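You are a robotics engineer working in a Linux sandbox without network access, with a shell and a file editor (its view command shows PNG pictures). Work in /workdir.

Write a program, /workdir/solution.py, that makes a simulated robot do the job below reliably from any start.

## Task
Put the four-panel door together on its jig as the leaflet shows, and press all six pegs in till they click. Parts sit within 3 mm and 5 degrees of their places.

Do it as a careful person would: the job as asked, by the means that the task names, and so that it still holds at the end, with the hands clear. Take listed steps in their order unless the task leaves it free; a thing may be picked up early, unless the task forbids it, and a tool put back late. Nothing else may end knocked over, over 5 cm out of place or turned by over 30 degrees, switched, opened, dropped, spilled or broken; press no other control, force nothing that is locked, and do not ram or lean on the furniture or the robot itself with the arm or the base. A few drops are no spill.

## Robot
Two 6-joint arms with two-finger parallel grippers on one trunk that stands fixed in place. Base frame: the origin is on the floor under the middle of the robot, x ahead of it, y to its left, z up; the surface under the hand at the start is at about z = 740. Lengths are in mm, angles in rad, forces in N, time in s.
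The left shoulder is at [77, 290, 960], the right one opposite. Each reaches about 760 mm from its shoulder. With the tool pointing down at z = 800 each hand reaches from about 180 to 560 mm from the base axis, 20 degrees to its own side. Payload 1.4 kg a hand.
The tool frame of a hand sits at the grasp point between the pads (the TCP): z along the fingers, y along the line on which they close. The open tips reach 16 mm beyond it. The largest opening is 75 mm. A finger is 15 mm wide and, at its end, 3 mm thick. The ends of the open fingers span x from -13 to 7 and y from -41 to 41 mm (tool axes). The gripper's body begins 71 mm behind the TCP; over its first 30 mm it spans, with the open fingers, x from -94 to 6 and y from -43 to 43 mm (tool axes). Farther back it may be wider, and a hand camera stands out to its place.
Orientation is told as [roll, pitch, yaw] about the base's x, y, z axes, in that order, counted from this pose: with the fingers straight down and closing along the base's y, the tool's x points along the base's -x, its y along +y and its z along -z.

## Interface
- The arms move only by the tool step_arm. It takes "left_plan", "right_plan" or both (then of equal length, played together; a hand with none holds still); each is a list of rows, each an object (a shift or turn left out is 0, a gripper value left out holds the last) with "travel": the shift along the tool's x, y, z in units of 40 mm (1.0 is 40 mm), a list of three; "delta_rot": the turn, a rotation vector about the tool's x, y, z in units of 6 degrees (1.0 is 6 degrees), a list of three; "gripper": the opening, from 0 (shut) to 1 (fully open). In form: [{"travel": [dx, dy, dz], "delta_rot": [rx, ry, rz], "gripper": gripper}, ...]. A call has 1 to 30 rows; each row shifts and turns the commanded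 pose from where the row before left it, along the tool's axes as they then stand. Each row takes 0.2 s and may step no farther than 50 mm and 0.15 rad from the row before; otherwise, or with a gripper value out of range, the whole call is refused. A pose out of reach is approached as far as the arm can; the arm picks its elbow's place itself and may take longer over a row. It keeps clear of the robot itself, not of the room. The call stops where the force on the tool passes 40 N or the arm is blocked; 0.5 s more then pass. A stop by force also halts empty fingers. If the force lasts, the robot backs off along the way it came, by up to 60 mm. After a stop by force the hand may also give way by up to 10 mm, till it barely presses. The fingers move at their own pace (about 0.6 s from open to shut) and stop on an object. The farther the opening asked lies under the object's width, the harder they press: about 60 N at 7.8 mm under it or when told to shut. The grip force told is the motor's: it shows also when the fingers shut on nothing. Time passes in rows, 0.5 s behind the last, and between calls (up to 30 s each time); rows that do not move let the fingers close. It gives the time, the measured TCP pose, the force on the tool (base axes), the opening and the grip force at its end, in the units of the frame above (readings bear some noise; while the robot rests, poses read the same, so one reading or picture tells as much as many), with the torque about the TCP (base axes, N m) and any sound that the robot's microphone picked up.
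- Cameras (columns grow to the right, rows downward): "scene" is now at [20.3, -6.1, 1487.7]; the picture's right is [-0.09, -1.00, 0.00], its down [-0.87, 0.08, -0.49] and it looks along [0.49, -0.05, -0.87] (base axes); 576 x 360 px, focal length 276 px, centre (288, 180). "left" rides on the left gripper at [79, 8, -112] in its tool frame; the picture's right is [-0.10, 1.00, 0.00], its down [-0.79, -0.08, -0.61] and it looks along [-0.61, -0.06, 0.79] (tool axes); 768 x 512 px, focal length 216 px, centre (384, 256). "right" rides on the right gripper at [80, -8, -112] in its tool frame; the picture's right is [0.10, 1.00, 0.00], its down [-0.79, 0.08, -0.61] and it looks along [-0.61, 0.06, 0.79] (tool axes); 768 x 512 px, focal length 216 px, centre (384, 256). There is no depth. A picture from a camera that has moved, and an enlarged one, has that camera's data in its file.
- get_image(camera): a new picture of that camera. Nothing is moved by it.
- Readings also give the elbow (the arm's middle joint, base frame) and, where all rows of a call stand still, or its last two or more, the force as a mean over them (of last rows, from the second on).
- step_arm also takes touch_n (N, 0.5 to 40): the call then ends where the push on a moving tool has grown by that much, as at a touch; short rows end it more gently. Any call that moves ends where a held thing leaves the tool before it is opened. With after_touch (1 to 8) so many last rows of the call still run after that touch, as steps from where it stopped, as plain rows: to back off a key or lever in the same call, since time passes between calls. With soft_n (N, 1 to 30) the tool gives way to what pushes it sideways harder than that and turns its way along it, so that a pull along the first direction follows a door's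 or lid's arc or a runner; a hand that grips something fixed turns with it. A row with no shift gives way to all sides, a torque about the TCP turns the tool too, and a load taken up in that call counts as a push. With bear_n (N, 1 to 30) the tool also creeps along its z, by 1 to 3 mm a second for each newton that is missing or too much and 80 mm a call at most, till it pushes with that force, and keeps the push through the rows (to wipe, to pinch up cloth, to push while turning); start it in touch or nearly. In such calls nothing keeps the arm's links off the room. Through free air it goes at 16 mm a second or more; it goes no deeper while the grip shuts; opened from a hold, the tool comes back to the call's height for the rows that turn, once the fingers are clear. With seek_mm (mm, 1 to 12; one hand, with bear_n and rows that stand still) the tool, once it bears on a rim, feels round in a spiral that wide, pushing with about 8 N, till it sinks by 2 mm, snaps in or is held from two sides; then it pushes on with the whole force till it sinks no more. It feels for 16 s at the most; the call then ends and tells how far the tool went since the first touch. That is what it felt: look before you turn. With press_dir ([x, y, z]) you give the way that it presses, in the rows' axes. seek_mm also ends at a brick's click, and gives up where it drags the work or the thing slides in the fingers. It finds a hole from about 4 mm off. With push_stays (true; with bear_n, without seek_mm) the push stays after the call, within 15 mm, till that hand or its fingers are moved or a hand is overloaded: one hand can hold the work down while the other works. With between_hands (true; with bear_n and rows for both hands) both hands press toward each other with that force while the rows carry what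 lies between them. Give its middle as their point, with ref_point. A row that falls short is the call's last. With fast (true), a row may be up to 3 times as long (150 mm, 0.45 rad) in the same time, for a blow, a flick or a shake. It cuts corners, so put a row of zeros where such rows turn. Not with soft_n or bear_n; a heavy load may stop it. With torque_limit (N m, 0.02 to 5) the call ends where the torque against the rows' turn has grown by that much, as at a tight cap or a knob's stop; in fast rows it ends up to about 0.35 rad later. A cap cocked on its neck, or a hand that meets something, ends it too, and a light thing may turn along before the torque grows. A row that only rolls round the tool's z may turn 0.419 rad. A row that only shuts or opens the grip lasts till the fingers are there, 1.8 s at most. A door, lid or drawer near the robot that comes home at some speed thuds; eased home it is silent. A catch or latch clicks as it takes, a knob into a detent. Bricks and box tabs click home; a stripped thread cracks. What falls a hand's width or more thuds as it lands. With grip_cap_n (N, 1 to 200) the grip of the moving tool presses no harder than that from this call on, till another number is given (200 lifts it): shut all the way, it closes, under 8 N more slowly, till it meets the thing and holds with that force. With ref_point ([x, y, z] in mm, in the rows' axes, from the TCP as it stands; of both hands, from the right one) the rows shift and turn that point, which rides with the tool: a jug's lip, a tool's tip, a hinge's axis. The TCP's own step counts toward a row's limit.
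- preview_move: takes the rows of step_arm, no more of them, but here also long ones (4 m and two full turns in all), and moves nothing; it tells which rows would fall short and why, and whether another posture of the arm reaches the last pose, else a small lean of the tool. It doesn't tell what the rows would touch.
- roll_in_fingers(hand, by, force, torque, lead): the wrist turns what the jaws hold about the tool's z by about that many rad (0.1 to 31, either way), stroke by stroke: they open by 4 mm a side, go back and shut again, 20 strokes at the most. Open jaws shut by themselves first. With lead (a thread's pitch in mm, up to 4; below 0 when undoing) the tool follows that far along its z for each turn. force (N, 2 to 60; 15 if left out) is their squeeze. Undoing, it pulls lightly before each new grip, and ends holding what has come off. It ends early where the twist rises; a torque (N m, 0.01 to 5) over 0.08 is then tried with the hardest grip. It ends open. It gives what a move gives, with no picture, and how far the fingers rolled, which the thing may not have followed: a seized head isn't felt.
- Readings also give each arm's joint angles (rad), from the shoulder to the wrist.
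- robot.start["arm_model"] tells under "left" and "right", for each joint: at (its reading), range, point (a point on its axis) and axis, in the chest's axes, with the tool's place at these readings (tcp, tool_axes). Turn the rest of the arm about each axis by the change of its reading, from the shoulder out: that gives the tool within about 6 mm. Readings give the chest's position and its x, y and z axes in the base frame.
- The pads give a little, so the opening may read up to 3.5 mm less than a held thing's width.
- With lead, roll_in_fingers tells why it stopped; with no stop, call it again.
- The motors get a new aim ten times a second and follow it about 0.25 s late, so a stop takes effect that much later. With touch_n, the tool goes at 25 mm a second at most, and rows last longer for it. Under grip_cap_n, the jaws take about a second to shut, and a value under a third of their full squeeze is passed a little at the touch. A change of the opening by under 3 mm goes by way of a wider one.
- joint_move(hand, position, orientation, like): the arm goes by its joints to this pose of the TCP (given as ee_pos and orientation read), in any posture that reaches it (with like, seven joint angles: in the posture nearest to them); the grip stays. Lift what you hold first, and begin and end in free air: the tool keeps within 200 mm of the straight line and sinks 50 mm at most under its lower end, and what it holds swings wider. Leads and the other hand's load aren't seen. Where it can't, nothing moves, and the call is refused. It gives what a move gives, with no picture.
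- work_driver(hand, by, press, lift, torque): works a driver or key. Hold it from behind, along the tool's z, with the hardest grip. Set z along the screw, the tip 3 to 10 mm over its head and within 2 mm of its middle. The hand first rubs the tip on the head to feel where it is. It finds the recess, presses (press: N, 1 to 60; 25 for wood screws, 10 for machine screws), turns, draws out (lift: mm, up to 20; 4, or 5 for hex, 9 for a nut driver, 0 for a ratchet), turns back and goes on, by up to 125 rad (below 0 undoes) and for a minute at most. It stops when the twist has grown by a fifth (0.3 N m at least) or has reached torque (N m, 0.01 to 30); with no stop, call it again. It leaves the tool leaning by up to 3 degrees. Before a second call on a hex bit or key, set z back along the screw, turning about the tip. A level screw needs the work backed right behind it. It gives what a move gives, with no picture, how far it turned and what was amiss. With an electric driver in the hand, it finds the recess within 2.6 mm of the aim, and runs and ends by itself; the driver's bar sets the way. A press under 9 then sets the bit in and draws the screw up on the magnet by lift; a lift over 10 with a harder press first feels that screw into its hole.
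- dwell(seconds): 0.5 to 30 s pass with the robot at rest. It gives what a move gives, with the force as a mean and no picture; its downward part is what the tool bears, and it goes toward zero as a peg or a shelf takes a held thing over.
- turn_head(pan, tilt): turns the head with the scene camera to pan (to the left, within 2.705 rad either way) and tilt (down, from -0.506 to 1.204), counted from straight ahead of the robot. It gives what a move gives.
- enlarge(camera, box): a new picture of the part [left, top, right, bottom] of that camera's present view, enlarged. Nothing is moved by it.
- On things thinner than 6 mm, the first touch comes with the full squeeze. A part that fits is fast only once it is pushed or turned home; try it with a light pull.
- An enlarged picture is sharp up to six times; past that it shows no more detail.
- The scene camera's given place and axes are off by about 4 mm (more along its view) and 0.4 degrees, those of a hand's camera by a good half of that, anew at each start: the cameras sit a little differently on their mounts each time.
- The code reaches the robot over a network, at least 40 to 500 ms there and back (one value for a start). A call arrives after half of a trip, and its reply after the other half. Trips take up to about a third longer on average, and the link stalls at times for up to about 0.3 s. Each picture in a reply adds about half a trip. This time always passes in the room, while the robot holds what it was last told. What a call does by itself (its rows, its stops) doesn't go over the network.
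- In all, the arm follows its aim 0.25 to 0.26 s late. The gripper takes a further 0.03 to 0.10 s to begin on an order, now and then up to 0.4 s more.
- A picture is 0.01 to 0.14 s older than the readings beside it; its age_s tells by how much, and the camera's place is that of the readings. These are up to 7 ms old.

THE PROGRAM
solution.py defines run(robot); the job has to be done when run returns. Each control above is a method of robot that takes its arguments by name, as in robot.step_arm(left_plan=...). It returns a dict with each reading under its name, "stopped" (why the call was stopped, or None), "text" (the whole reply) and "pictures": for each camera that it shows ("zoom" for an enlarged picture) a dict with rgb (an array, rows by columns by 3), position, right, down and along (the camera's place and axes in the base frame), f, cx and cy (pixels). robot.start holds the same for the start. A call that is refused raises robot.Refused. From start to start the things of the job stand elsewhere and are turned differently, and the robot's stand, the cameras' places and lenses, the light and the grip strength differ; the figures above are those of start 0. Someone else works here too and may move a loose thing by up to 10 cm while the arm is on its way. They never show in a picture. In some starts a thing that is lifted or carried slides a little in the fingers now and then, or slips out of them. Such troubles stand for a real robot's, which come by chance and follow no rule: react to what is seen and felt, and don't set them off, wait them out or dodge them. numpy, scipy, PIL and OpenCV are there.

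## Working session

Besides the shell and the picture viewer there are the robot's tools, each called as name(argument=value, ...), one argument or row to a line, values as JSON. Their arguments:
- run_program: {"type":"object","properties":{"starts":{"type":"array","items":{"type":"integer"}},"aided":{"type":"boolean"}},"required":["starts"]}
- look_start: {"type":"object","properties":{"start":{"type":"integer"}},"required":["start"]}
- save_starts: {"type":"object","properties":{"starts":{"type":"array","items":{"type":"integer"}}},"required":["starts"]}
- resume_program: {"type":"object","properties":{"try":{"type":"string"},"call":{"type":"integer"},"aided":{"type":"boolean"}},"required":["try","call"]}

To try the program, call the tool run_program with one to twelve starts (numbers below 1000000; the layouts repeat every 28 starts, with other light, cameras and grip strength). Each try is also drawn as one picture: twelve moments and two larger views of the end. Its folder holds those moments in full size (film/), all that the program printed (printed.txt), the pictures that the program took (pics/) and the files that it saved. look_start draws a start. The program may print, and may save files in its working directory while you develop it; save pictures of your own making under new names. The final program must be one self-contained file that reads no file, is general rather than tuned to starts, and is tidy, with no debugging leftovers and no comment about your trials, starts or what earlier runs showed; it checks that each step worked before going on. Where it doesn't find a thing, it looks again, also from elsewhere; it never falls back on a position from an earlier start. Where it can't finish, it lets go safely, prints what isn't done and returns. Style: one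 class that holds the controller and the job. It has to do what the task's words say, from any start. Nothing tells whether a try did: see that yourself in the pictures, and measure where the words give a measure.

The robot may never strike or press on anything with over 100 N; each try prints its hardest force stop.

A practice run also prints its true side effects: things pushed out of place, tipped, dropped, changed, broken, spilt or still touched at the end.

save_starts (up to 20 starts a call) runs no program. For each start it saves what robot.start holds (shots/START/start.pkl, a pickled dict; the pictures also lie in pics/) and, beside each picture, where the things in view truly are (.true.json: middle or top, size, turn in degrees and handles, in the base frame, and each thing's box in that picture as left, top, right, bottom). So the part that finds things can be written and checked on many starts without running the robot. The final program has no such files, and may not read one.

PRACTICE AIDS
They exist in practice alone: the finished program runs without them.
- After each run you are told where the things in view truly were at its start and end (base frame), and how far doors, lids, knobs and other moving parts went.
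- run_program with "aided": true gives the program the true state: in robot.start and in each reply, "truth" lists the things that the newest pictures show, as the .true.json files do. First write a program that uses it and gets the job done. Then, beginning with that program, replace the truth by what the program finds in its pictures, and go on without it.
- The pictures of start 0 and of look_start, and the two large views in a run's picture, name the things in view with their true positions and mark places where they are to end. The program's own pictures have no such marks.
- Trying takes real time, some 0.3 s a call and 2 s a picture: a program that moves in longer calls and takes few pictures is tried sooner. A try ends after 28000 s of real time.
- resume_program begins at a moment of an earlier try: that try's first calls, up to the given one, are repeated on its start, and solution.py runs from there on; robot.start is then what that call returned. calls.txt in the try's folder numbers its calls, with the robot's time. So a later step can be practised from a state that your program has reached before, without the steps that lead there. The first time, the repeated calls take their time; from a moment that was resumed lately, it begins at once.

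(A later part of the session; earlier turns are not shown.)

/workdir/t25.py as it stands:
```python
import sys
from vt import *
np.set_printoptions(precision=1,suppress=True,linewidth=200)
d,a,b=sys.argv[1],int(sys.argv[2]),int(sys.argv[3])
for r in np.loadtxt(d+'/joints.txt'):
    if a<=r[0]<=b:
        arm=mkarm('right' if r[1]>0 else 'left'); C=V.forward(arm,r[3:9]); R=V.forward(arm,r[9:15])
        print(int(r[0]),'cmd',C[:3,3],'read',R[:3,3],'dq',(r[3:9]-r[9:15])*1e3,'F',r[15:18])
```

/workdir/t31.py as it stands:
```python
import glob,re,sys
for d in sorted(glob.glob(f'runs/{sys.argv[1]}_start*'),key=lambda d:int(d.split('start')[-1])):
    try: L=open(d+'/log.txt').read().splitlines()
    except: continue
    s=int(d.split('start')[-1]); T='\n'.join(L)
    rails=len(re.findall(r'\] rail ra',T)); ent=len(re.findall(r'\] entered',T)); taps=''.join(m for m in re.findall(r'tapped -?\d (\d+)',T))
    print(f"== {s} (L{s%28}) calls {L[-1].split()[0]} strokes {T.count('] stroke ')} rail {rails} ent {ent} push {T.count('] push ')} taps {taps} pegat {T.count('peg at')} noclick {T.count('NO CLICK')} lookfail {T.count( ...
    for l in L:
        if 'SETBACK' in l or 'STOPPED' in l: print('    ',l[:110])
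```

run_program(
  starts=[114,120,123,125,126,127,129,132,133,135,137,138],
)

```text
start 114: the program ran to its end; ended at 902 s after 529 calls; force stops 0; side effects: none; picture: runs/036_start114/film.png
truly, at the start (base frame, mm): end rail middle [548.0, 261.0, 749.0], turned 81.0 degrees; lock rail middle [600.0, 466.0, 749.0], turned -145.0 degrees; end rail middle [587.0, 343.0, 749.0], turned -86.0 degrees; short muntin middle [268.0, -243.0, 749.0], turned -50.0 degrees; raised panel middle [366.0, -361.0, 749.0], turned -162.0 degrees; raised panel middle [620.0, -344.0, 749.0], turned 14.0 degrees; short muntin middle [460.0, -292.0, 749.0], turned -3.0 degrees; raised panel middle [427.0, -473.0, 749.0], turned -111.0 degrees; raised panel middle [611.0, -490.0, 749.0], turned 128.0 degrees; loose door stile middle [542.0, 184.0, 749.0], turned 179.0 degrees; walnut peg middle [406.0, -194.0, 761.0], turned -90.0 degrees; walnut peg middle [442.0, -194.0, 761.0], turned -90.0 degrees; walnut peg middle [478.0, -194.0, 761.0], turned -90.0 degrees; walnut peg middle [514.0, -194.0, 761.0], turned -90.0 degrees; walnut peg middle [550.0, -194.0, 761.0], turned -90.0 degrees; door jig middle [497.0, 0.0, 756.0], turned -90.0 degrees
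truly, at the end (base frame, mm): end rail middle [500.0, -113.0, 758.0], turned 90.0 degrees; lock rail middle [500.0, -1.0, 758.0], turned -90.0 degrees; end rail middle [500.0, 112.0, 758.0], turned -90.0 degrees; short muntin middle [501.0, 55.0, 758.0], turned 91.0 degrees; raised panel middle [534.0, -57.0, 758.0], turned -90.0 degrees; raised panel middle [467.0, 55.0, 758.0], turned 90.0 degrees; short muntin middle [501.0, -57.0, 758.0], turned 90.0 degrees; raised panel middle [533.0, 55.0, 758.0], turned 90.0 degrees; raised panel middle [468.0, -57.0, 758.0], turned -90.0 degrees; loose door stile middle [427.0, -1.0, 758.0], turned -90.0 degrees; walnut peg middle [565.0, 112.0, 769.0], turned -56.0 degrees; walnut peg middle [434.0, -113.0, 769.0], turned -79.0 degrees; walnut peg middle [434.0, -1.0, 769.0], turned -66.0 degrees; walnut peg middle [435.0, 111.0, 769.0], turned -57.0 degrees; walnut peg middle [565.0, -112.0, 769.0], turned -82.0 degrees; walnut peg middle [565.0, 0.0, 769.0], turned -72.0 degrees
The door is together and pegged.

start 120: the program ran to its end; ended at 1001 s after 578 calls; force stops 0; side effects: none; picture: runs/036_start120/film.png
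truly, at the start (base frame, mm): end rail middle [499.0, 371.0, 749.0], turned -87.0 degrees; lock rail middle [332.0, 586.0, 749.0], turned 135.0 degrees; end rail middle [449.0, 455.0, 749.0], turned -84.0 degrees; short muntin middle [598.0, -324.0, 749.0], turned 37.0 degrees; raised panel middle [216.0, -12.0, 749.0], turned 62.0 degrees; raised panel middle [601.0, -239.0, 749.0], turned -178.0 degrees; short muntin middle [466.0, -177.0, 749.0], turned 170.0 degrees; raised panel middle [324.0, -264.0, 749.0], turned -97.0 degrees; raised panel middle [465.0, -387.0, 749.0], turned -138.0 degrees; loose door stile middle [482.0, 302.0, 749.0], turned 180.0 degrees; walnut peg middle [406.0, -94.0, 761.0], turned -90.0 degrees; walnut peg middle [442.0, -94.0, 761.0], turned -90.0 degrees; walnut peg middle [478.0, -94.0, 761.0], turned -90.0 degrees; walnut peg middle [514.0, -94.0, 761.0], turned -90.0 degrees; walnut peg middle [550.0, -94.0, 761.0], turned -90.0 degrees; walnut peg middle [586.0, -94.0, 761.0], turned -90.0 degrees
truly, at the end (base frame, mm): end rail middle [500.0, -12.0, 758.0], turned 90.0 degrees; lock rail middle [500.0, 100.0, 758.0], turned 90.0 degrees; end rail middle [500.0, 212.0, 758.0], turned -90.0 degrees; short muntin middle [501.0, 155.0, 758.0], turned 90.0 degrees; raised panel middle [468.0, 155.0, 758.0], turned 90.0 degrees; raised panel middle [469.0, 43.0, 758.0], turned -90.0 degrees; short muntin middle [501.0, 43.0, 758.0], turned -90.0 degrees; raised panel middle [533.0, 155.0, 758.0], turned -90.0 degrees; raised panel middle [534.0, 43.0, 758.0], turned -90.0 degrees; loose door stile middle [428.0, 100.0, 758.0], turned -90.0 degrees; walnut peg middle [565.0, 212.0, 769.0], turned -52.0 degrees; walnut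 peg middle [565.0, 100.0, 769.0], turned -66.0 degrees; walnut peg middle [435.0, -12.0, 769.0], turned -78.0 degrees; walnut peg middle [435.0, 100.0, 769.0], turned -66.0 degrees; walnut peg middle [434.0, 212.0, 769.0], turned -59.0 degrees; walnut peg middle [565.0, -12.0, 769.0], turned -81.0 degrees
Setback: the rail slipped out of the left hand
The door is together and pegged.

start 123: the program ran to its end; ended at 1783 s after 1031 calls; force stops 0; side effects: none; picture: runs/036_start123/film.png
truly, at the start (base frame, mm): end rail middle [581.0, 311.0, 749.0], turned -94.0 degrees; lock rail middle [406.0, 501.0, 749.0], turned 61.0 degrees; end rail middle [697.0, 386.0, 749.0], turned -180.0 degrees; short muntin middle [394.0, -242.0, 749.0], turned 43.0 degrees; raised panel middle [506.0, -244.0, 749.0], turned -14.0 degrees; raised panel middle [750.0, -45.0, 749.0], turned -122.0 degrees; short muntin middle [541.0, -343.0, 749.0], turned -168.0 degrees; raised panel middle [322.0, -370.0, 749.0], turned 160.0 degrees; raised panel middle [662.0, -333.0, 749.0], turned -70.0 degrees; loose door stile middle [540.0, 242.0, 749.0], turned -177.0 degrees; walnut peg middle [456.0, -144.0, 761.0], turned -90.0 degrees; walnut peg middle [492.0, -144.0, 761.0], turned -90.0 degrees; walnut peg middle [528.0, -144.0, 761.0], turned -90.0 degrees; walnut peg middle [564.0, -144.0, 761.0], turned -90.0 degrees; walnut peg middle [600.0, -144.0, 761.0], turned -90.0 degrees; walnut peg middle [636.0, -144.0, 761.0], turned -90.0 degrees
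truly, at the end (base frame, mm): end rail middle [550.0, 161.0, 758.0], turned -90.0 degrees; lock rail middle [549.0, 49.0, 758.0], turned 90.0 degrees; end rail middle [550.0, -63.0, 758.0], turned 90.0 degrees; short muntin middle [550.0, -8.0, 758.0], turned 90.0 degrees; raised panel middle [583.0, -7.0, 758.0], turned 90.0 degrees; raised panel middle [518.0, -8.0, 758.0], turned -90.0 degrees; short muntin middle [551.0, 105.0, 758.0], turned 90.0 degrees; raised panel middle [583.0, 105.0, 758.0], turned -90.0 degrees; raised panel middle [518.0, 104.0, 758.0], turned 91.0 degrees; loose door stile middle [478.0, 49.0, 758.0], turned -90.0 degrees; walnut peg middle [615.0, 161.0, 769.0], turned -58.0 degrees; walnut peg middle [485.0, -63.0, 769.0], turned -81.0 degrees; walnut peg middle [485.0, 49.0, 769.0], turned -67.0 degrees; walnut peg middle [484.0, 161.0, 769.0], turned -60.0 degrees; walnut peg middle [615.0, 49.0, 769.0], turned -72.0 degrees; walnut peg middle [614.0, -63.0, 769.0], turned -81.0 degrees
The door is together and pegged.

start 125: the program ran to its end; ended at 318 s after 171 calls; force stops 0; side effects: pd jig was pushed out of place; picture: runs/036_start125/film.png
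truly, at the start (base frame, mm): end rail middle [504.0, 212.0, 749.0], turned 90.0 degrees; lock rail middle [416.0, 345.0, 749.0], turned 161.0 degrees; end rail middle [580.0, 278.0, 749.0], turned -100.0 degrees; short muntin middle [322.0, -140.0, 749.0], turned 26.0 degrees; raised panel middle [584.0, -365.0, 749.0], turned 85.0 degrees; raised panel middle [721.0, -553.0, 749.0], turned 14.0 degrees; short muntin middle [299.0, -250.0, 749.0], turned -144.0 degrees; raised panel middle [461.0, -507.0, 749.0], turned 59.0 degrees; raised panel middle [575.0, -472.0, 749.0], turned 17.0 degrees; loose door stile middle [535.0, 146.0, 749.0], turned 174.0 degrees; walnut peg middle [456.0, -244.0, 761.0], turned -90.0 degrees; walnut peg middle [492.0, -244.0, 761.0], turned -90.0 degrees; walnut peg middle [528.0, -244.0, 761.0], turned -90.0 degrees; walnut peg middle [564.0, -244.0, 761.0], turned -90.0 degrees; walnut peg middle [600.0, -244.0, 761.0], turned -90.0 degrees; walnut peg middle [636.0, -244.0, 761.0], turned -90.0 degrees
truly, at the end (base frame, mm): end rail middle [240.0, 68.0, 758.0], turned -21.0 degrees; lock rail middle [350.0, 26.0, 758.0], turned -25.0 degrees; end rail middle [450.0, -14.0, 758.0], turned 158.0 degrees; short muntin middle [258.0, -125.0, 749.0], turned 116.0 degrees; raised panel middle [584.0, -365.0, 749.0], turned 85.0 degrees; raised panel middle [721.0, -553.0, 749.0], turned 14.0 degrees; short muntin middle [299.0, -250.0, 749.0], turned -144.0 degrees; raised panel middle [461.0, -507.0, 749.0], turned 59.0 degrees; raised panel middle [575.0, -472.0, 749.0], turned 17.0 degrees; loose door stile middle [536.0, 162.0, 749.0], turned 170.0 degrees; walnut peg middle [456.0, -244.0, 761.0], turned -90.0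 degrees; walnut peg middle [492.0, -244.0, 761.0], turned -90.0 degrees; walnut peg middle [528.0, -244.0, 761.0], turned -90.0 degrees; walnut peg middle [564.0, -244.0, 761.0], turned -90.0 degrees; walnut peg middle [600.0, -244.0, 761.0], turned -90.0 degrees; walnut peg middle [636.0, -244.0, 761.0], turned -90.0 degrees
Setback: the left arm was held up
Setback: the left arm was held up
Setback: no fitting rail can be found and gripped
Setback: no fitting rail can be found and gripped
Setback: no fitting rail can be found and gripped
Setback: no fitting rail can be found and gripped
Setback: no fitting rail can be found and gripped
Stopped: no fitting rail can be found and gripped. Not in place: rail, panel, panel, muntin, muntin, panel, panel, stile, peg, peg, peg, peg, peg, peg.

start 126: the program ran to its end; ended at 1266 s after 662 calls; force stops 0; side effects: none; picture: runs/036_start126/film.png
truly, at the start (base frame, mm): end rail middle [559.0, 260.0, 749.0], turned -97.0 degrees; lock rail middle [457.0, 414.0, 749.0], turned -38.0 degrees; end rail middle [619.0, 353.0, 749.0], turned -97.0 degrees; short muntin middle [327.0, -14.0, 749.0], turned 166.0 degrees; raised panel middle [361.0, -210.0, 749.0], turned 159.0 degrees; raised panel middle [734.0, -41.0, 749.0], turned -80.0 degrees; short muntin middle [537.0, -289.0, 749.0], turned -75.0 degrees; raised panel middle [593.0, -407.0, 749.0], turned 61.0 degrees; raised panel middle [449.0, -444.0, 749.0], turned -137.0 degrees; loose door stile middle [555.0, 192.0, 749.0], turned 177.0 degrees; walnut peg middle [456.0, -194.0, 761.0], turned -90.0 degrees; walnut peg middle [492.0, -194.0, 761.0], turned -90.0 degrees; walnut peg middle [528.0, -194.0, 761.0], turned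 -90.0 degrees; walnut peg middle [564.0, -194.0, 761.0], turned -90.0 degrees; door jig middle [547.0, 0.0, 756.0], turned -90.0 degrees
truly, at the end (base frame, mm): end rail middle [550.0, 112.0, 758.0], turned -90.0 degrees; lock rail middle [550.0, 0.0, 758.0], turned -90.0 degrees; end rail middle [550.0, -112.0, 758.0], turned 90.0 degrees; short muntin middle [551.0, 56.0, 758.0], turned 90.0 degrees; raised panel middle [584.0, -56.0, 758.0], turned -90.0 degrees; raised panel middle [518.0, 57.0, 758.0], turned -90.0 degrees; short muntin middle [551.0, -56.0, 758.0], turned 90.0 degrees; raised panel middle [519.0, -56.0, 758.0], turned 90.0 degrees; raised panel middle [584.0, 56.0, 758.0], turned -90.0 degrees; loose door stile middle [478.0, 0.0, 758.0], turned -90.0 degrees; walnut peg middle [615.0, 112.0, 769.0], turned -60.0 degrees; walnut peg middle [485.0, -112.0, 769.0], turned -79.0 degrees; walnut peg middle [485.0, 0.0, 769.0], turned -67.0 degrees; walnut peg middle [485.0, 112.0, 769.0], turned -57.0 degrees; walnut peg middle [615.0, 0.0, 769.0], turned -73.0 degrees; walnut peg middle [615.0, -112.0, 769.0], turned -83.0 degrees
The door is together and pegged.

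start 127: the program ran to its end; ended at 864 s after 515 calls; force stops 0; side effects: none; picture: runs/036_start127/film.png
truly, at the start (base frame, mm): end rail middle [447.0, 287.0, 749.0], turned -86.0 degrees; lock rail middle [581.0, 463.0, 749.0], turned -60.0 degrees; end rail middle [301.0, 370.0, 749.0], turned 108.0 degrees; short muntin middle [651.0, -297.0, 749.0], turned 87.0 degrees; raised panel middle [530.0, -349.0, 749.0], turned 161.0 degrees; raised panel middle [408.0, -510.0, 749.0], turned 11.0 degrees; short muntin middle [503.0, -272.0, 749.0], turned -1.0 degrees; raised panel middle [304.0, -337.0, 749.0], turned -157.0 degrees; raised panel middle [567.0, -467.0, 749.0], turned -53.0 degrees; loose door stile middle [550.0, 200.0, 749.0], turned 176.0 degrees; walnut peg middle [406.0, -194.0, 761.0], turned -90.0 degrees; walnut peg middle [442.0, -194.0, 761.0], turned -90.0 degrees; walnut peg middle [478.0, -194.0, 761.0], turned -90.0 degrees; walnut peg middle [514.0, -194.0, 761.0], turned -90.0 degrees; walnut peg middle [550.0, -194.0, 761.0], turned -90.0 degrees; walnut peg middle [586.0, -194.0, 761.0], turned -90.0 degrees
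truly, at the end (base frame, mm): end rail middle [500.0, 111.0, 758.0], turned -90.0 degrees; lock rail middle [500.0, 0.0, 758.0], turned -90.0 degrees; end rail middle [500.0, -113.0, 758.0], turned 90.0 degrees; short muntin middle [501.0, 56.0, 758.0], turned 90.0 degrees; raised panel middle [533.0, 56.0, 758.0], turned -90.0 degrees; raised panel middle [534.0, -56.0, 758.0], turned 90.0 degrees; short muntin middle [501.0, -56.0, 758.0], turned 90.0 degrees; raised panel middle [469.0, -56.0, 758.0], turned -90.0 degrees; raised panel middle [468.0, 56.0, 758.0], turned 91.0 degrees; loose door stile middle [428.0, -1.0, 758.0], turned -90.0 degrees; walnut peg middle [565.0, 112.0, 769.0], turned -56.0 degrees; walnut peg middle [435.0, -113.0, 769.0], turned -80.0 degrees; walnut peg middle [435.0, -1.0, 769.0], turned -66.0 degrees; walnut peg middle [435.0, 111.0, 769.0], turned -55.0 degrees; walnut peg middle [565.0, -112.0, 769.0], turned -83.0 degrees; walnut peg middle [565.0, 0.0, 769.0], turned -71.0 degrees
The door is together and pegged.

start 129: the program ran to its end; ended at 1121 s after 639 calls; force stops 0; side effects: none; picture: runs/036_start129/film.png
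truly, at the start (base frame, mm): end rail middle [390.0, 257.0, 749.0], turned 96.0 degrees; lock rail middle [596.0, 366.0, 749.0], turned -10.0 degrees; end rail middle [361.0, 359.0, 749.0], turned 65.0 degrees; short muntin middle [287.0, -74.0, 749.0], turned -171.0 degrees; raised panel middle [321.0, -281.0, 749.0], turned -7.0 degrees; raised panel middle [598.0, -400.0, 749.0], turned 4.0 degrees; short muntin middle [727.0, -73.0, 749.0], turned 102.0 degrees; raised panel middle [481.0, -432.0, 749.0], turned 107.0 degrees; raised panel middle [539.0, -273.0, 749.0], turned 3.0 degrees; loose door stile middle [511.0, 199.0, 749.0], turned 180.0 degrees; walnut peg middle [406.0, -194.0, 761.0], turned -90.0 degrees; walnut peg middle [442.0, -194.0, 761.0], turned -90.0 degrees; walnut peg middle [478.0, -194.0, 761.0], turned -90.0 degrees; walnut peg middle [514.0, -194.0, 761.0], turned -90.0 degrees; walnut peg middle [550.0, -194.0, 761.0], turned -90.0 degrees; door jig middle [497.0, 0.0, 756.0], turned -90.0 degrees
truly, at the end (base frame, mm): end rail middle [501.0, -113.0, 758.0], turned 90.0 degrees; lock rail middle [501.0, 0.0, 758.0], turned -90.0 degrees; end rail middle [501.0, 111.0, 758.0], turned -90.0 degrees; short muntin middle [501.0, 56.0, 758.0], turned -90.0 degrees; raised panel middle [468.0, -56.0, 758.0], turned 90.0 degrees; raised panel middle [469.0, 56.0, 758.0], turned 90.0 degrees; short muntin middle [501.0, -56.0, 758.0], turned 90.0 degrees; raised panel middle [534.0, -56.0, 758.0], turned -90.0 degrees; raised panel middle [534.0, 56.0, 758.0], turned 90.0 degrees; loose door stile middle [428.0, -1.0, 758.0], turned -90.0 degrees; walnut peg middle [435.0, -113.0, 769.0], turned -81.0 degrees; walnut peg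 middle [435.0, -1.0, 769.0], turned -67.0 degrees; walnut peg middle [436.0, 111.0, 769.0], turned -57.0 degrees; walnut peg middle [565.0, -112.0, 769.0], turned -83.0 degrees; walnut peg middle [565.0, 0.0, 769.0], turned -72.0 degrees; walnut peg middle [565.0, 112.0, 769.0], turned -75.0 degrees
Setback: the panel slipped out of the right hand
Setback: the panel slipped out of the right hand
The door is together and pegged.

start 132: the program ran to its end; ended at 1110 s after 619 calls; force stops 0; side effects: none; picture: runs/036_start132/film.png
truly, at the start (base frame, mm): end rail middle [498.0, 310.0, 749.0], turned -93.0 degrees; lock rail middle [286.0, 440.0, 749.0], turned -35.0 degrees; end rail middle [579.0, 470.0, 749.0], turned -166.0 degrees; short muntin middle [273.0, -115.0, 749.0], turned -17.0 degrees; raised panel middle [293.0, 53.0, 749.0], turned 77.0 degrees; raised panel middle [570.0, -295.0, 749.0], turned -61.0 degrees; short muntin middle [295.0, -294.0, 749.0], turned 136.0 degrees; raised panel middle [419.0, -429.0, 749.0], turned 107.0 degrees; raised panel middle [450.0, -306.0, 749.0], turned 65.0 degrees; loose door stile middle [523.0, 253.0, 749.0], turned -180.0 degrees; walnut peg middle [406.0, -144.0, 761.0], turned -90.0 degrees; walnut peg middle [442.0, -144.0, 761.0], turned -90.0 degrees; walnut peg middle [478.0, -144.0, 761.0], turned -90.0 degrees; walnut peg middle [514.0, -144.0, 761.0], turned -90.0 degrees; walnut peg middle [550.0, -144.0, 761.0], turned -90.0 degrees; walnut peg middle [586.0, -144.0, 761.0], turned -90.0 degrees
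truly, at the end (base frame, mm): end rail middle [501.0, 162.0, 758.0], turned -90.0 degrees; lock rail middle [500.0, 50.0, 758.0], turned -90.0 degrees; end rail middle [500.0, -62.0, 758.0], turned 90.0 degrees; short muntin middle [501.0, 106.0, 758.0], turned -90.0 degrees; raised panel middle [533.0, 106.0, 758.0], turned 90.0 degrees; raised panel middle [469.0, -6.0, 758.0], turned 90.0 degrees; short muntin middle [501.0, -6.0, 758.0], turned -90.0 degrees; raised panel middle [534.0, -7.0, 758.0], turned -90.0 degrees; raised panel middle [468.0, 106.0, 758.0], turned 90.0 degrees; loose door stile middle [428.0, 50.0, 758.0], turned -90.0 degrees; walnut peg middle [565.0, 162.0, 769.0], turned -52.0 degrees; walnut peg middle [434.0, -62.0, 769.0], turned -79.0 degrees; walnut peg middle [435.0, 50.0, 769.0], turned -67.0 degrees; walnut peg middle [436.0, 162.0, 769.0], turned -57.0 degrees; walnut peg middle [565.0, -62.0, 769.0], turned -82.0 degrees; walnut peg middle [565.0, 50.0, 769.0], turned -73.0 degrees
Setback: the right arm was held up
Setback: the right arm was held up
Setback: the panel slipped out of the right hand
The door is together and pegged.

start 133: the program ran to its end; ended at 358 s after 172 calls; force stops 0; side effects: none; picture: runs/036_start133/film.png
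truly, at the start (base frame, mm): end rail middle [550.0, 161.0, 749.0], turned -95.0 degrees; lock rail middle [555.0, 317.0, 749.0], turned -61.0 degrees; end rail middle [505.0, 231.0, 749.0], turned -90.0 degrees; short muntin middle [270.0, -293.0, 749.0], turned 91.0 degrees; raised panel middle [469.0, -387.0, 749.0], turned -159.0 degrees; raised panel middle [433.0, -652.0, 749.0], turned 145.0 degrees; short muntin middle [593.0, -383.0, 749.0], turned 88.0 degrees; raised panel middle [424.0, -540.0, 749.0], turned 15.0 degrees; raised panel middle [598.0, -517.0, 749.0], turned 172.0 degrees; loose door stile middle [511.0, 99.0, 749.0], turned 180.0 degrees; walnut peg middle [406.0, -294.0, 761.0], turned -90.0 degrees; walnut peg middle [442.0, -294.0, 761.0], turned -90.0 degrees; walnut peg middle [478.0, -294.0, 761.0], turned -90.0 degrees; walnut peg middle [514.0, -294.0, 761.0], turned -90.0 degrees; walnut peg middle [550.0, -294.0, 761.0], turned -90.0 degrees; walnut peg middle [586.0, -294.0, 761.0], turned -90.0 degrees
truly, at the end (base frame, mm): end rail middle [502.0, -8.0, 776.0], turned -95.0 degrees; lock rail middle [501.0, -101.0, 758.0], turned -90.0 degrees; end rail middle [463.0, 6.0, 758.0], turned -82.0 degrees; short muntin middle [270.0, -293.0, 749.0], turned 91.0 degrees; raised panel middle [469.0, -387.0, 749.0], turned -159.0 degrees; raised panel middle [433.0, -652.0, 749.0], turned 145.0 degrees; short muntin middle [593.0, -383.0, 749.0], turned 88.0 degrees; raised panel middle [424.0, -540.0, 749.0], turned 15.0 degrees; raised panel middle [598.0, -517.0, 749.0], turned 172.0 degrees; loose door stile middle [511.0, 99.0, 749.0], turned 180.0 degrees; walnut peg middle [478.0, -294.0, 761.0], turned -90.0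 degrees; walnut peg middle [514.0, -294.0, 761.0], turned -90.0 degrees; walnut peg middle [550.0, -294.0, 761.0], turned -90.0 degrees; walnut peg middle [586.0, -294.0, 761.0], turned -90.0 degrees
Setback: the rail slipped out of the left hand
Setback: no fitting rail can be found and gripped
Setback: no fitting rail can be found and gripped
Setback: no fitting rail can be found and gripped
Setback: no fitting rail can be found and gripped
Setback: no fitting rail can be found and gripped
Setback: no fitting rail can be found and gripped
Setback: no fitting rail can be found and gripped
Stopped: no fitting rail can be found and gripped. Not in place: rail, panel, panel, muntin, muntin, panel, panel, stile, peg, peg, peg, peg, peg, peg.

start 135: the program ran to its end; ended at 886 s after 456 calls; force stops 0; side effects: none; picture: runs/036_start135/film.png
truly, at the start (base frame, mm): end rail middle [557.0, 332.0, 749.0], turned 87.0 degrees; lock rail middle [343.0, 380.0, 749.0], turned -90.0 degrees; end rail middle [463.0, 493.0, 749.0], turned 63.0 degrees; short muntin middle [509.0, -337.0, 749.0], turned 107.0 degrees; raised panel middle [530.0, -499.0, 749.0], turned 178.0 degrees; raised panel middle [633.0, -280.0, 749.0], turned 66.0 degrees; short muntin middle [667.0, 44.0, 749.0], turned 122.0 degrees; raised panel middle [392.0, -475.0, 749.0], turned -144.0 degrees; raised panel middle [644.0, -448.0, 749.0], turned -95.0 degrees; loose door stile middle [496.0, 224.0, 749.0], turned -162.0 degrees; walnut peg middle [406.0, -194.0, 761.0], turned -90.0 degrees; walnut peg middle [442.0, -194.0, 761.0], turned -90.0 degrees; walnut peg middle [478.0, -194.0, 761.0], turned -90.0 degrees; walnut peg middle [514.0, -194.0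, 761.0], turned -90.0 degrees; walnut peg middle [550.0, -194.0, 761.0], turned -90.0 degrees; door jig middle [497.0, 0.0, 756.0], turned -90.0 degrees
truly, at the end (base frame, mm): end rail middle [500.0, -115.0, 758.0], turned 92.0 degrees; lock rail middle [500.0, -2.0, 758.0], turned -89.0 degrees; end rail middle [499.0, 116.0, 758.0], turned -94.0 degrees; short muntin middle [501.0, -58.0, 758.0], turned -90.0 degrees; raised panel middle [534.0, 55.0, 758.0], turned -90.0 degrees; raised panel middle [633.0, -280.0, 749.0], turned 66.0 degrees; short muntin middle [647.0, 112.0, 762.0], turned 154.0 degrees; raised panel middle [534.0, -57.0, 758.0], turned -90.0 degrees; raised panel middle [644.0, -448.0, 749.0], turned -95.0 degrees; loose door stile middle [369.0, 429.0, 749.0], turned -175.0 degrees; walnut peg middle [406.0, -194.0, 761.0], turned -90.0 degrees; walnut peg middle [442.0, -194.0, 761.0], turned -90.0 degrees; walnut peg middle [478.0, -194.0, 761.0], turned -90.0 degrees; walnut peg middle [514.0, -194.0, 761.0], turned -90.0 degrees; walnut peg middle [550.0, -194.0, 761.0], turned -90.0 degrees; walnut peg middle [586.0, -194.0, 761.0], turned -90.0 degrees
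Setback: the rail slipped out of the left hand
Setback: the panel isn't where it was
Setback: the stile slipped out of the left hand
Setback: the muntin slipped out of the left hand
Setback: the muntin isn't where it was
Setback: the muntin isn't where it was
Setback: the muntin isn't where it was
Setback: the muntin isn't where it was
Setback: the muntin isn't where it was
Stopped: the muntin isn't where it was. Not in place: muntin, panel, panel, stile, peg, peg, peg, peg, peg, peg.

start 137: the program ran to its end; ended at 1294 s after 681 calls; force stops 0; side effects: none; picture: runs/036_start137/film.png
truly, at the start (base frame, mm): end rail middle [536.0, 253.0, 749.0], turned -89.0 degrees; lock rail middle [543.0, 458.0, 749.0], turned -165.0 degrees; end rail middle [368.0, 284.0, 749.0], turned -61.0 degrees; short muntin middle [619.0, -380.0, 749.0], turned 178.0 degrees; raised panel middle [275.0, -196.0, 749.0], turned -66.0 degrees; raised panel middle [529.0, -296.0, 749.0], turned 147.0 degrees; short muntin middle [637.0, -291.0, 749.0], turned 74.0 degrees; raised panel middle [433.0, -423.0, 749.0], turned -8.0 degrees; raised panel middle [609.0, -513.0, 749.0], turned -26.0 degrees; loose door stile middle [485.0, 183.0, 749.0], turned 180.0 degrees; walnut peg middle [406.0, -194.0, 761.0], turned -90.0 degrees; walnut peg middle [442.0, -194.0, 761.0], turned -90.0 degrees; walnut peg middle [478.0, -194.0, 761.0], turned -90.0 degrees; walnut peg middle [514.0, -194.0, 761.0], turned -90.0 degrees; walnut peg middle [550.0, -194.0, 761.0], turned -90.0 degrees; walnut peg middle [586.0, -194.0, 761.0], turned -90.0 degrees
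truly, at the end (base frame, mm): end rail middle [500.0, 111.0, 758.0], turned -90.0 degrees; lock rail middle [500.0, -1.0, 758.0], turned 90.0 degrees; end rail middle [500.0, -113.0, 758.0], turned 90.0 degrees; short muntin middle [501.0, -57.0, 758.0], turned -90.0 degrees; raised panel middle [469.0, -57.0, 758.0], turned 90.0 degrees; raised panel middle [534.0, -57.0, 758.0], turned -90.0 degrees; short muntin middle [501.0, 55.0, 758.0], turned 90.0 degrees; raised panel middle [534.0, 55.0, 758.0], turned 90.0 degrees; raised panel middle [468.0, 55.0, 758.0], turned 90.0 degrees; loose door stile middle [427.0, -1.0, 758.0], turned -90.0 degrees; walnut peg middle [565.0, 112.0, 769.0], turned -61.0 degrees; walnut peg middle [434.0, -113.0, 769.0], turned -79.0 degrees; walnut peg middle [434.0, -1.0, 769.0], turned -66.0 degrees; walnut peg middle [435.0, 111.0, 769.0], turned -56.0 degrees; walnut peg middle [565.0, -112.0, 769.0], turned -82.0 degrees; walnut peg middle [565.0, 0.0, 769.0], turned -72.0 degrees
Setback: the rail isn't where it was
The door is together and pegged.

start 138: the program ran to its end; ended at 1045 s after 613 calls; force stops 0; side effects: none; picture: runs/036_start138/film.png
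truly, at the start (base frame, mm): end rail middle [495.0, 263.0, 749.0], turned -80.0 degrees; lock rail middle [457.0, 486.0, 749.0], turned 85.0 degrees; end rail middle [489.0, 336.0, 749.0], turned -92.0 degrees; short muntin middle [293.0, -271.0, 749.0], turned 9.0 degrees; raised panel middle [464.0, -298.0, 749.0], turned 95.0 degrees; raised panel middle [580.0, -486.0, 749.0], turned 176.0 degrees; short muntin middle [618.0, -246.0, 749.0], turned 29.0 degrees; raised panel middle [424.0, -493.0, 749.0], turned -112.0 degrees; raised panel middle [564.0, -401.0, 749.0], turned -4.0 degrees; loose door stile middle [534.0, 194.0, 749.0], turned -177.0 degrees; walnut peg middle [406.0, -194.0, 761.0], turned -90.0 degrees; walnut peg middle [442.0, -194.0, 761.0], turned -90.0 degrees; walnut peg middle [478.0, -194.0, 761.0], turned -90.0 degrees; walnut peg middle [514.0, -194.0, 761.0], turned -90.0 degrees; walnut peg middle [550.0, -194.0, 761.0], turned -90.0 degrees; walnut peg middle [586.0, -194.0, 761.0], turned -90.0 degrees
truly, at the end (base frame, mm): end rail middle [500.0, -112.0, 758.0], turned 90.0 degrees; lock rail middle [500.0, 0.0, 758.0], turned 90.0 degrees; end rail middle [500.0, 112.0, 758.0], turned -90.0 degrees; short muntin middle [501.0, -57.0, 758.0], turned 90.0 degrees; raised panel middle [468.0, -57.0, 758.0], turned 90.0 degrees; raised panel middle [468.0, 55.0, 758.0], turned -90.0 degrees; short muntin middle [501.0, 55.0, 758.0], turned 90.0 degrees; raised panel middle [533.0, 55.0, 758.0], turned 90.0 degrees; raised panel middle [533.0, -57.0, 758.0], turned 90.0 degrees; loose door stile middle [428.0, 0.0, 758.0], turned -90.0 degrees; walnut peg middle [565.0, 112.0, 769.0], turned -57.0 degrees; walnut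 peg middle [435.0, -112.0, 769.0], turned -79.0 degrees; walnut peg middle [435.0, 0.0, 769.0], turned -65.0 degrees; walnut peg middle [434.0, 112.0, 769.0], turned -55.0 degrees; walnut peg middle [565.0, -112.0, 769.0], turned -82.0 degrees; walnut peg middle [565.0, 0.0, 769.0], turned -75.0 degrees
The door is together and pegged.
```

```bash
cd /workdir && cp solution.py good_036.py && python3 t31.py 036
```

```text
== 114 (L2) calls [528] strokes 1 rail 5 ent 6 push 10 taps 000 pegat 6 noclick 0 lookfail 0 slid 0
== 120 (L8) calls [577] strokes 0 rail 3 ent 7 push 11 taps 01200 pegat 7 noclick 0 lookfail 0 slid 0
     [70] STOPPED stopped in row 8 (left hand): the held thing left the tool; the commanded pose is now the measure
     [70] SETBACK the rail slipped out of the left hand
== 123 (L11) calls [1030] strokes 21 rail 5 ent 6 push 13 taps 0120 pegat 10 noclick 2 lookfail 2 slid 0
     [773] STOPPED stopped in row 2 (left hand): the arm was blocked (hand on something outside); the commanded pos
     [774] STOPPED stopped in row 5 (left hand): the arm was blocked (hand on something outside); the commanded pos
     [869] STOPPED stopped in row 2 (right hand): the arm was blocked (hand on something outside); the commanded po
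     [870] STOPPED stopped in row 5 (right hand): the arm was blocked (hand on something outside); the commanded po
== 125 (L13) calls [171] strokes 0 rail 4 ent 0 push 0 taps  pegat 0 noclick 0 lookfail 2 slid 0
     [122] SETBACK the left arm was held up
     [123] SETBACK the left arm was held up
     [139] SETBACK no fitting rail can be found and gripped
     [147] SETBACK no fitting rail can be found and gripped
     [155] SETBACK no fitting rail can be found and gripped
     [163] SETBACK no fitting rail can be found and gripped
     [171] SETBACK no fitting rail can be found and gripped
== 126 (L14) calls [661] strokes 4 rail 3 ent 6 push 9 taps 00 pegat 14 noclick 0 lookfail 0 slid 0
== 127 (L15) calls [514] strokes 1 rail 3 ent 6 push 9 taps 00 pegat 7 noclick 0 lookfail 0 slid 0
== 129 (L17) calls [638] strokes 3 rail 5 ent 6 push 9 taps 0012 pegat 9 noclick 0 lookfail 1 slid 3
     [134] STOPPED stopped in row 12 (right hand): the held thing left the tool; the commanded pose is now the meas
     [134] SETBACK the panel slipped out of the right hand
     [156] STOPPED stopped in row 9 (right hand): the held thing left the tool; the commanded pose is now the measu
     [156] SETBACK the panel slipped out of the right hand
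== 132 (L20) calls [618] strokes 2 rail 3 ent 6 push 12 taps 0120 pegat 7 noclick 0 lookfail 0 slid 0
     [157] SETBACK the right arm was held up
     [166] SETBACK the right arm was held up
     [308] STOPPED stopped in row 9 (right hand): the held thing left the tool; the commanded pose is now the measu
     [308] SETBACK the panel slipped out of the right hand
== 133 (L21) calls [172] strokes 0 rail 6 ent 0 push 0 taps  pegat 0 noclick 0 lookfail 0 slid 0
     [46] STOPPED stopped in row 1 (left hand): the held thing left the tool; the commanded pose is now the measure
     [46] SETBACK the rail slipped out of the left hand
     [121] SETBACK no fitting rail can be found and gripped
     [132] SETBACK no fitting rail can be found and gripped
     [140] SETBACK no fitting rail can be found and gripped
     [148] SETBACK no fitting rail can be found and gripped
     [156] SETBACK no fitting rail can be found and gripped
     [164] SETBACK no fitting rail can be found and gripped
     [172] SETBACK no fitting rail can be found and gripped
== 135 (L23) calls [455] strokes 8 rail 3 ent 3 push 3 taps  pegat 0 noclick 0 lookfail 0 slid 0
     [110] STOPPED stopped in row 29 (left hand): the held thing left the tool; the commanded pose is now the measu
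     [110] SETBACK the rail slipped out of the left hand
     [150] SETBACK the panel isn't where it was
     [304] STOPPED stopped in row 17 (left hand): the held thing left the tool; the commanded pose is now the measu
     [304] SETBACK the stile slipped out of the left hand
     [390] STOPPED stopped in row 9 (left hand): the held thing left the tool; the commanded pose is now the measur
     [390] SETBACK the muntin slipped out of the left hand
     [403] SETBACK the muntin isn't where it was
     [416] SETBACK the muntin isn't where it was
     [429] SETBACK the muntin isn't where it was
     [442] SETBACK the muntin isn't where it was
     [455] SETBACK the muntin isn't where it was
== 137 (L25) calls [680] strokes 1 rail 3 ent 7 push 16 taps 0100 pegat 8 noclick 0 lookfail 1 slid 0
     [104] SETBACK the rail isn't where it was
== 138 (L26) calls [612] strokes 0 rail 3 ent 6 push 11 taps 01200 pegat 9 noclick 2 lookfail 0 slid 0
     [422] STOPPED stopped in row 2 (right hand): the arm was blocked; the commanded pose is now the measured one
     [423] STOPPED stopped in row 5 (right hand): the arm was blocked; the commanded pose is now the measured one
     [424] STOPPED stopped in row 5 (right hand): the arm was blocked (hand on something outside); the commanded po
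```

```bash
cd /workdir && awk '/===== rail/{n++} n==3' runs/036_start125/log.txt | cut -c1-200 | head -40
```

```text
[100] ===== rail
[102] look left ok [ 0.6 -0.1 -0. ] [-0.4 -0.2  0.1] st:53/59 ra:140/156
[104] look left ok [0.1 0.2 0.4] [-0.1  0.   0. ] st:25/25 ra:149/153
[105] grooves [1.32, 2.26]
[105] route ('rail', -55.7, 0) 3.6710965702172094 left [400.  344.3] [-8.   0.  19.9] [ 0.6  0.  -0.8] False
[107] look left ok [ 0.  -0.1  0.6] [-0.3  0.1  0. ] ra:141/146
[109] look left ok [ 0.1 -0.1  0.5] [-0.1  0.  -0. ] ra:127/129
[112] look left ok [-0.  -0.1 -0.3] [-0.2  0.   0. ] ra:67/75
[114] look left ok [-2.4  0.1 -2. ] [ 0.1 -0.1 -0.3] ji:184/269 ra:67/68 pe:25/45 pe:35/43 pe:43/43 pe:43/43 pe:43/43 ra:97/110 ra:58/79 st:84/105 ra*:71/76
[116] look left ok [-0.7  2.2  0.8] [ 0. -0.  0.] ji:120/147 ra:51/59 pe:9/43 pe:25/43 pe:43/43 pe:43/43 pe:43/43 ra:100/110 ra:52/70 st:53/64 ra*:47/60
[119] look left ok [-0.  -0.8  1.2] [-0.1  0.1 -0.1] ji:121/181 ra:36/43 pe:9/43 pe:43/43 pe:42/43 pe:43/43 ra:102/114 ra:59/76 st:52/76 ra*:46/60
[119] rail ra(-58.0 1.2 9.6 | 1.1 1.2 0.0) 0.7 3
[121] look left ok [-0.9 -1.2 -0.4] [-0.1  0.3 -0.3] ji:107/157 ra:34/42 pe:8/43 pe:42/43 pe:42/43 pe:43/43 ra:103/115 ra:57/74 st:51/71 ra*:49/60
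[121] rail ra(-57.3 1.5 8.2 | 0.8 0.5 -0.2) 0.7 5
[122] SETBACK the left arm was held up
[123] SETBACK the left arm was held up
[126] look left FAIL [-0.6  2.4 -3. ] [ 2.  -1.2  1. ] ji:4/24 pe:35/64 ra:14/110 ra:5/28 ra*:8/76 mu:0/36
[130] look left FAIL [ 1.  -0.2 -6.3] [-0.1  1.3  0.4] ji:5/61 pe:27/64 ra:23/120 ra:2/19 ra:14/148 mu:0/74 mu:32/32
[139] found st(-68.6 210.3 0.0 | 0.0 0.0 80.3) 0.95 510 645
[139] found pa(114.5 -501.7 0.0 | 0.0 0.0 104.2) 0.93 106 106
[139] found pa(-29.4 -422.1 0.0 | 0.0 0.0 107.0) 0.92 144 146
[139] found pa(-143.2 -456.9 0.0 | 0.0 0.0 148.7) 0.92 214 216
[139] found pa(-21.2 -315.3 0.0 | 0.0 0.0 175.0) 0.92 223 223
[139] found mu(-304.1 -200.5 0.0 | 0.0 0.0 126.5) 0.9 212 216
[139] found mu(-345.0 -75.8 0.0 | 0.0 0.0 26.8) 0.89 146 161
[139] found ra(-249.1 -30.5 0.0 | 0.0 0.0 156.5) 0.68 50 260
[139] found ra(125.9 639.1 0.0 | 0.0 0.0 -0.4) 0.67 35 154
[139] found ra(18.0 639.8 0.0 | 0.0 0.0 -0.4) 0.66 43 212
[139] found ra(-282.3 641.8 0.0 | 0.0 0.0 -0.3) 0.66 76 235
[139] found ra(-167.7 640.8 0.0 | 0.0 0.0 -0.6) 0.66 67 320
[139] found ra(-67.7 640.4 0.0 | 0.0 0.0 -0.5) 0.65 69 263
[139] SETBACK no fitting rail can be found and gripped
[147] found st(-68.7 212.2 0.0 | 0.0 0.0 80.3) 0.95 485 608
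[147] found pa(113.3 -499.4 0.0 | 0.0 0.0 103.5) 0.92 106 106
[147] found pa(-30.3 -419.8 0.0 | 0.0 0.0 106.9) 0.92 166 169
[147] found pa(-144.0 -454.4 0.0 | 0.0 0.0 148.6) 0.92 215 216
[147] found pa(-21.8 -312.8 0.0 | 0.0 0.0 175.0) 0.91 268 270
[147] found mu(-304.6 -198.6 0.0 | 0.0 0.0 126.5) 0.9 199 206
[147] found mu(-345.3 -74.0 0.0 | 0.0 0.0 27.0) 0.89 179 200
[147] found ra(-251.2 -26.5 0.0 | 0.0 0.0 156.5) 0.68 37 276
```

```bash
cd /workdir && python3 t25.py runs/036_start125 115 131; grep -E "\] rail ra" runs/036_start*/log.txt | sed 's/runs.036_start//; s/.log.txt//' | cut -c1-90
```

```text
115 cmd [502.1 -54.5 763.5] read [502.2 -57.4 770.4] dq [ -4.9   9.    8.4 -11.9  -5.9  -7.2] F [-0.8 -0.3 -0.2]
117 cmd [537.8 -57.1 764. ] read [534.1 -59.9 768.5] dq [ -7.5  20.1 -22.8   5.2  -0.4  -6.9] F [-1.7 -0.2  0. ]
118 cmd [556.1 -48.4 765.1] read [544.1 -49.5 768.9] dq [-16.   23.2 -19.3 -37.5 -10.1 -14.1] F [-8.   3.8  1.1]
120 cmd [573.5 -48.8 790.6] read [545.5 -48.8 769.3] dq [-20.1 -18.4   2.3 -97.8  30.7 -12.2] F [-5.5  0.5  1.1]
122 cmd [586.9 -48.5 787. ] read [546.  -48.3 769.3] dq [ -27.5    5.8   -8.2 -156.7   50.3   -9.6] F [-13.2   4.3   2.5]
123 cmd [504.  -51.2 777.3] read [541.9 -52.2 769.3] dq [ 34.  -57.6  15.8 176.8 -20.9  42.4] F [ 4.3 -3.2 -3.6]
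124 cmd [501.4 -53.2 777.2] read [509.6 -44.5 771.4] dq [ 12.9 -22.7  14.3   4.3 -30.9  -6.6] F [ 6.  -2.3 -6.6]
125 cmd [356.9   7.9 782.7] read [352.   27.9 780.9] dq [ -10.    47.4  -55.1    4.  -117.1  -77.5] F [ 0.5  4.6 -2.9]
127 cmd [365.    2.5 760.8] read [352.   27.5 777.4] dq [  2.1  95.4 -64.1 -64.9 -85.3 -87.8] F [-4.6 11.   8.9]
128 cmd [365.    2.5 760.8] read [354.4  14.5 772.1] dq [ -4.7  71.5 -63.5  -4.1 -41.9 -87.1] F [-1.4  2.9  1.5]
129 cmd [357.7  27.7 815.9] read [354.5  22.1 820.7] dq [-18.2  41.5 -49.7  71.3  -8.2 -69.5] F [-0.4  0.1 -0.3]
131 cmd [ 204.   522.2 1005.1] read [180.3 510.8 998.5] dq [  72.9   85.8 -109.8   20.4   45.4   43.8] F [ 0.2 -0.1 -0.1]
114:[48] rail ra(-57.8 -111.6 9.9 | 1.0 0.7 -0.0) 0.7 3
114:[50] rail ra(-56.6 -112.0 8.8 | 0.7 0.2 -0.2) 0.7 5
114:[76] rail ra(-55.8 111.9 10.2 | 0.3 0.9 0.1) 0.7 3
114:[117] rail ra(-59.3 0.1 10.2 | 0.7 1.5 -0.0) 0.7 3
114:[119] rail ra(-56.0 0.3 9.3 | 0.7 0.3 -0.2) 0.7 5
120:[50] rail ra(-55.9 -0.0 10.3 | 0.3 0.7 0.1) 0.7 3
120:[100] rail ra(-56.0 112.1 10.1 | 0.0 0.8 0.1) 0.7 3
120:[143] rail ra(-56.5 -113.0 9.9 | -0.8 0.8 0.6) 0.7 3
123:[47] rail ra(-55.8 112.0 9.8 | 0.2 0.6 0.1) 0.7 3
123:[70] rail ra(-56.0 0.1 9.8 | 0.3 0.8 0.0) 0.7 3
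123:[127] rail ra(-58.2 -111.4 9.4 | 1.0 0.8 0.3) 0.7 3
123:[129] rail ra(-58.2 -111.5 8.7 | 1.0 0.3 0.2) 0.7 5
123:[131] rail ra(-56.5 -111.9 8.6 | 1.0 0.2 0.2) 0.7 None
125:[69] rail ra(-56.1 -112.9 10.7 | -0.0 1.1 0.3) 0.7 3
125:[96] rail ra(-56.3 112.1 10.2 | 0.4 0.7 0.0) 0.7 3
125:[119] rail ra(-58.0 1.2 9.6 | 1.1 1.2 0.0) 0.7 3
125:[121] rail ra(-57.3 1.5 8.2 | 0.8 0.5 -0.2) 0.7 5
126:[56] rail ra(-56.5 0.3 10.2 | 0.8 0.7 0.0) 0.7 3
126:[79] rail ra(-56.3 111.9 10.6 | 0.4 0.7 0.2) 0.7 3
126:[121] rail ra(-56.7 -112.6 10.5 | -0.1 0.8 0.1) 0.7 3
127:[47] rail ra(-56.1 112.0 9.0 | 0.4 0.0 0.1) 0.7 3
127:[73] rail ra(-55.8 0.7 9.6 | 0.8 0.5 -0.0) 0.7 3
127:[114] rail ra(-56.6 -112.8 10.7 | -0.2 0.8 0.1) 0.7 3
129:[67] rail ra(-56.1 112.9 10.3 | 0.5 0.8 -0.2) 0.7 3
129:[90] rail ra(-58.4 -113.2 10.2 | 0.9 0.8 0.1) 0.7 3
129:[92] rail ra(-58.2 -112.4 9.8 | 0.9 0.4 -0.3) 0.7 5
129:[94] rail ra(-58.2 -112.1 10.1 | 0.7 0.6 -0.4) 0.7 None
129:[118] rail ra(-56.1 -0.1 9.5 | 0.9 0.2 0.1) 0.7 3
132:[50] rail ra(-56.5 112.0 10.3 | 0.3 0.8 0.1) 0.7 3
132:[73] rail ra(-56.1 0.5 10.7 | 0.5 0.3 0.0) 0.7 3
132:[112] rail ra(-57.1 -112.2 10.4 | 0.6 0.6 -0.1) 0.7 3
133:[76] rail ra(-55.9 88.5 27.3 | -3.1 -0.3 -2.0) 0.7 3
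133:[99] rail ra(-74.9 -3.4 8.2 | 1.8 0.9 -0.9) 0.7 3
133:[106] rail ra(-71.6 2.1 9.1 | 2.4 1.3 -0.3) 1.5 3
133:[113] rail ra(-58.0 1.8 10.0 | 1.3 0.8 0.1) 2 3
133:[115] rail ra(-57.9 2.0 8.8 | 0.8 0.2 -0.2) 2 5
133:[117] rail ra(-58.1 2.3 9.7 | 1.2 0.7 -0.2) 2 None
135:[66] rail ra(-56.7 -113.3 10.5 | -0.3 0.8 0.1) 0.7 3
135:[93] rail ra(-56.2 0.3 10.1 | 0.5 0.4 -0.1) 0.7 3
135:[141] rail ra(-56.3 112.6 10.5 | 0.5 0.8 -0.1) 0.7 3
137:[52] rail ra(-55.7 111.9 9.8 | 0.2 0.6 -0.0) 0.7 3
137:[95] rail ra(-56.5 -113.0 11.2 | -0.5 1.2 0.2) 0.7 3
137:[154] rail ra(-55.7 0.3 9.7 | 0.3 0.2 -0.1) 0.7 3
138:[47] rail ra(-56.4 111.8 10.3 | 0.5 0.7 0.3) 0.7 3
138:[91] rail ra(-56.2 -112.8 10.3 | -0.4 0.6 -0.1) 0.7 3
138:[118] rail ra(-56.2 0.1 10.0 | 0.3 0.7 0.0) 0.7 3
```

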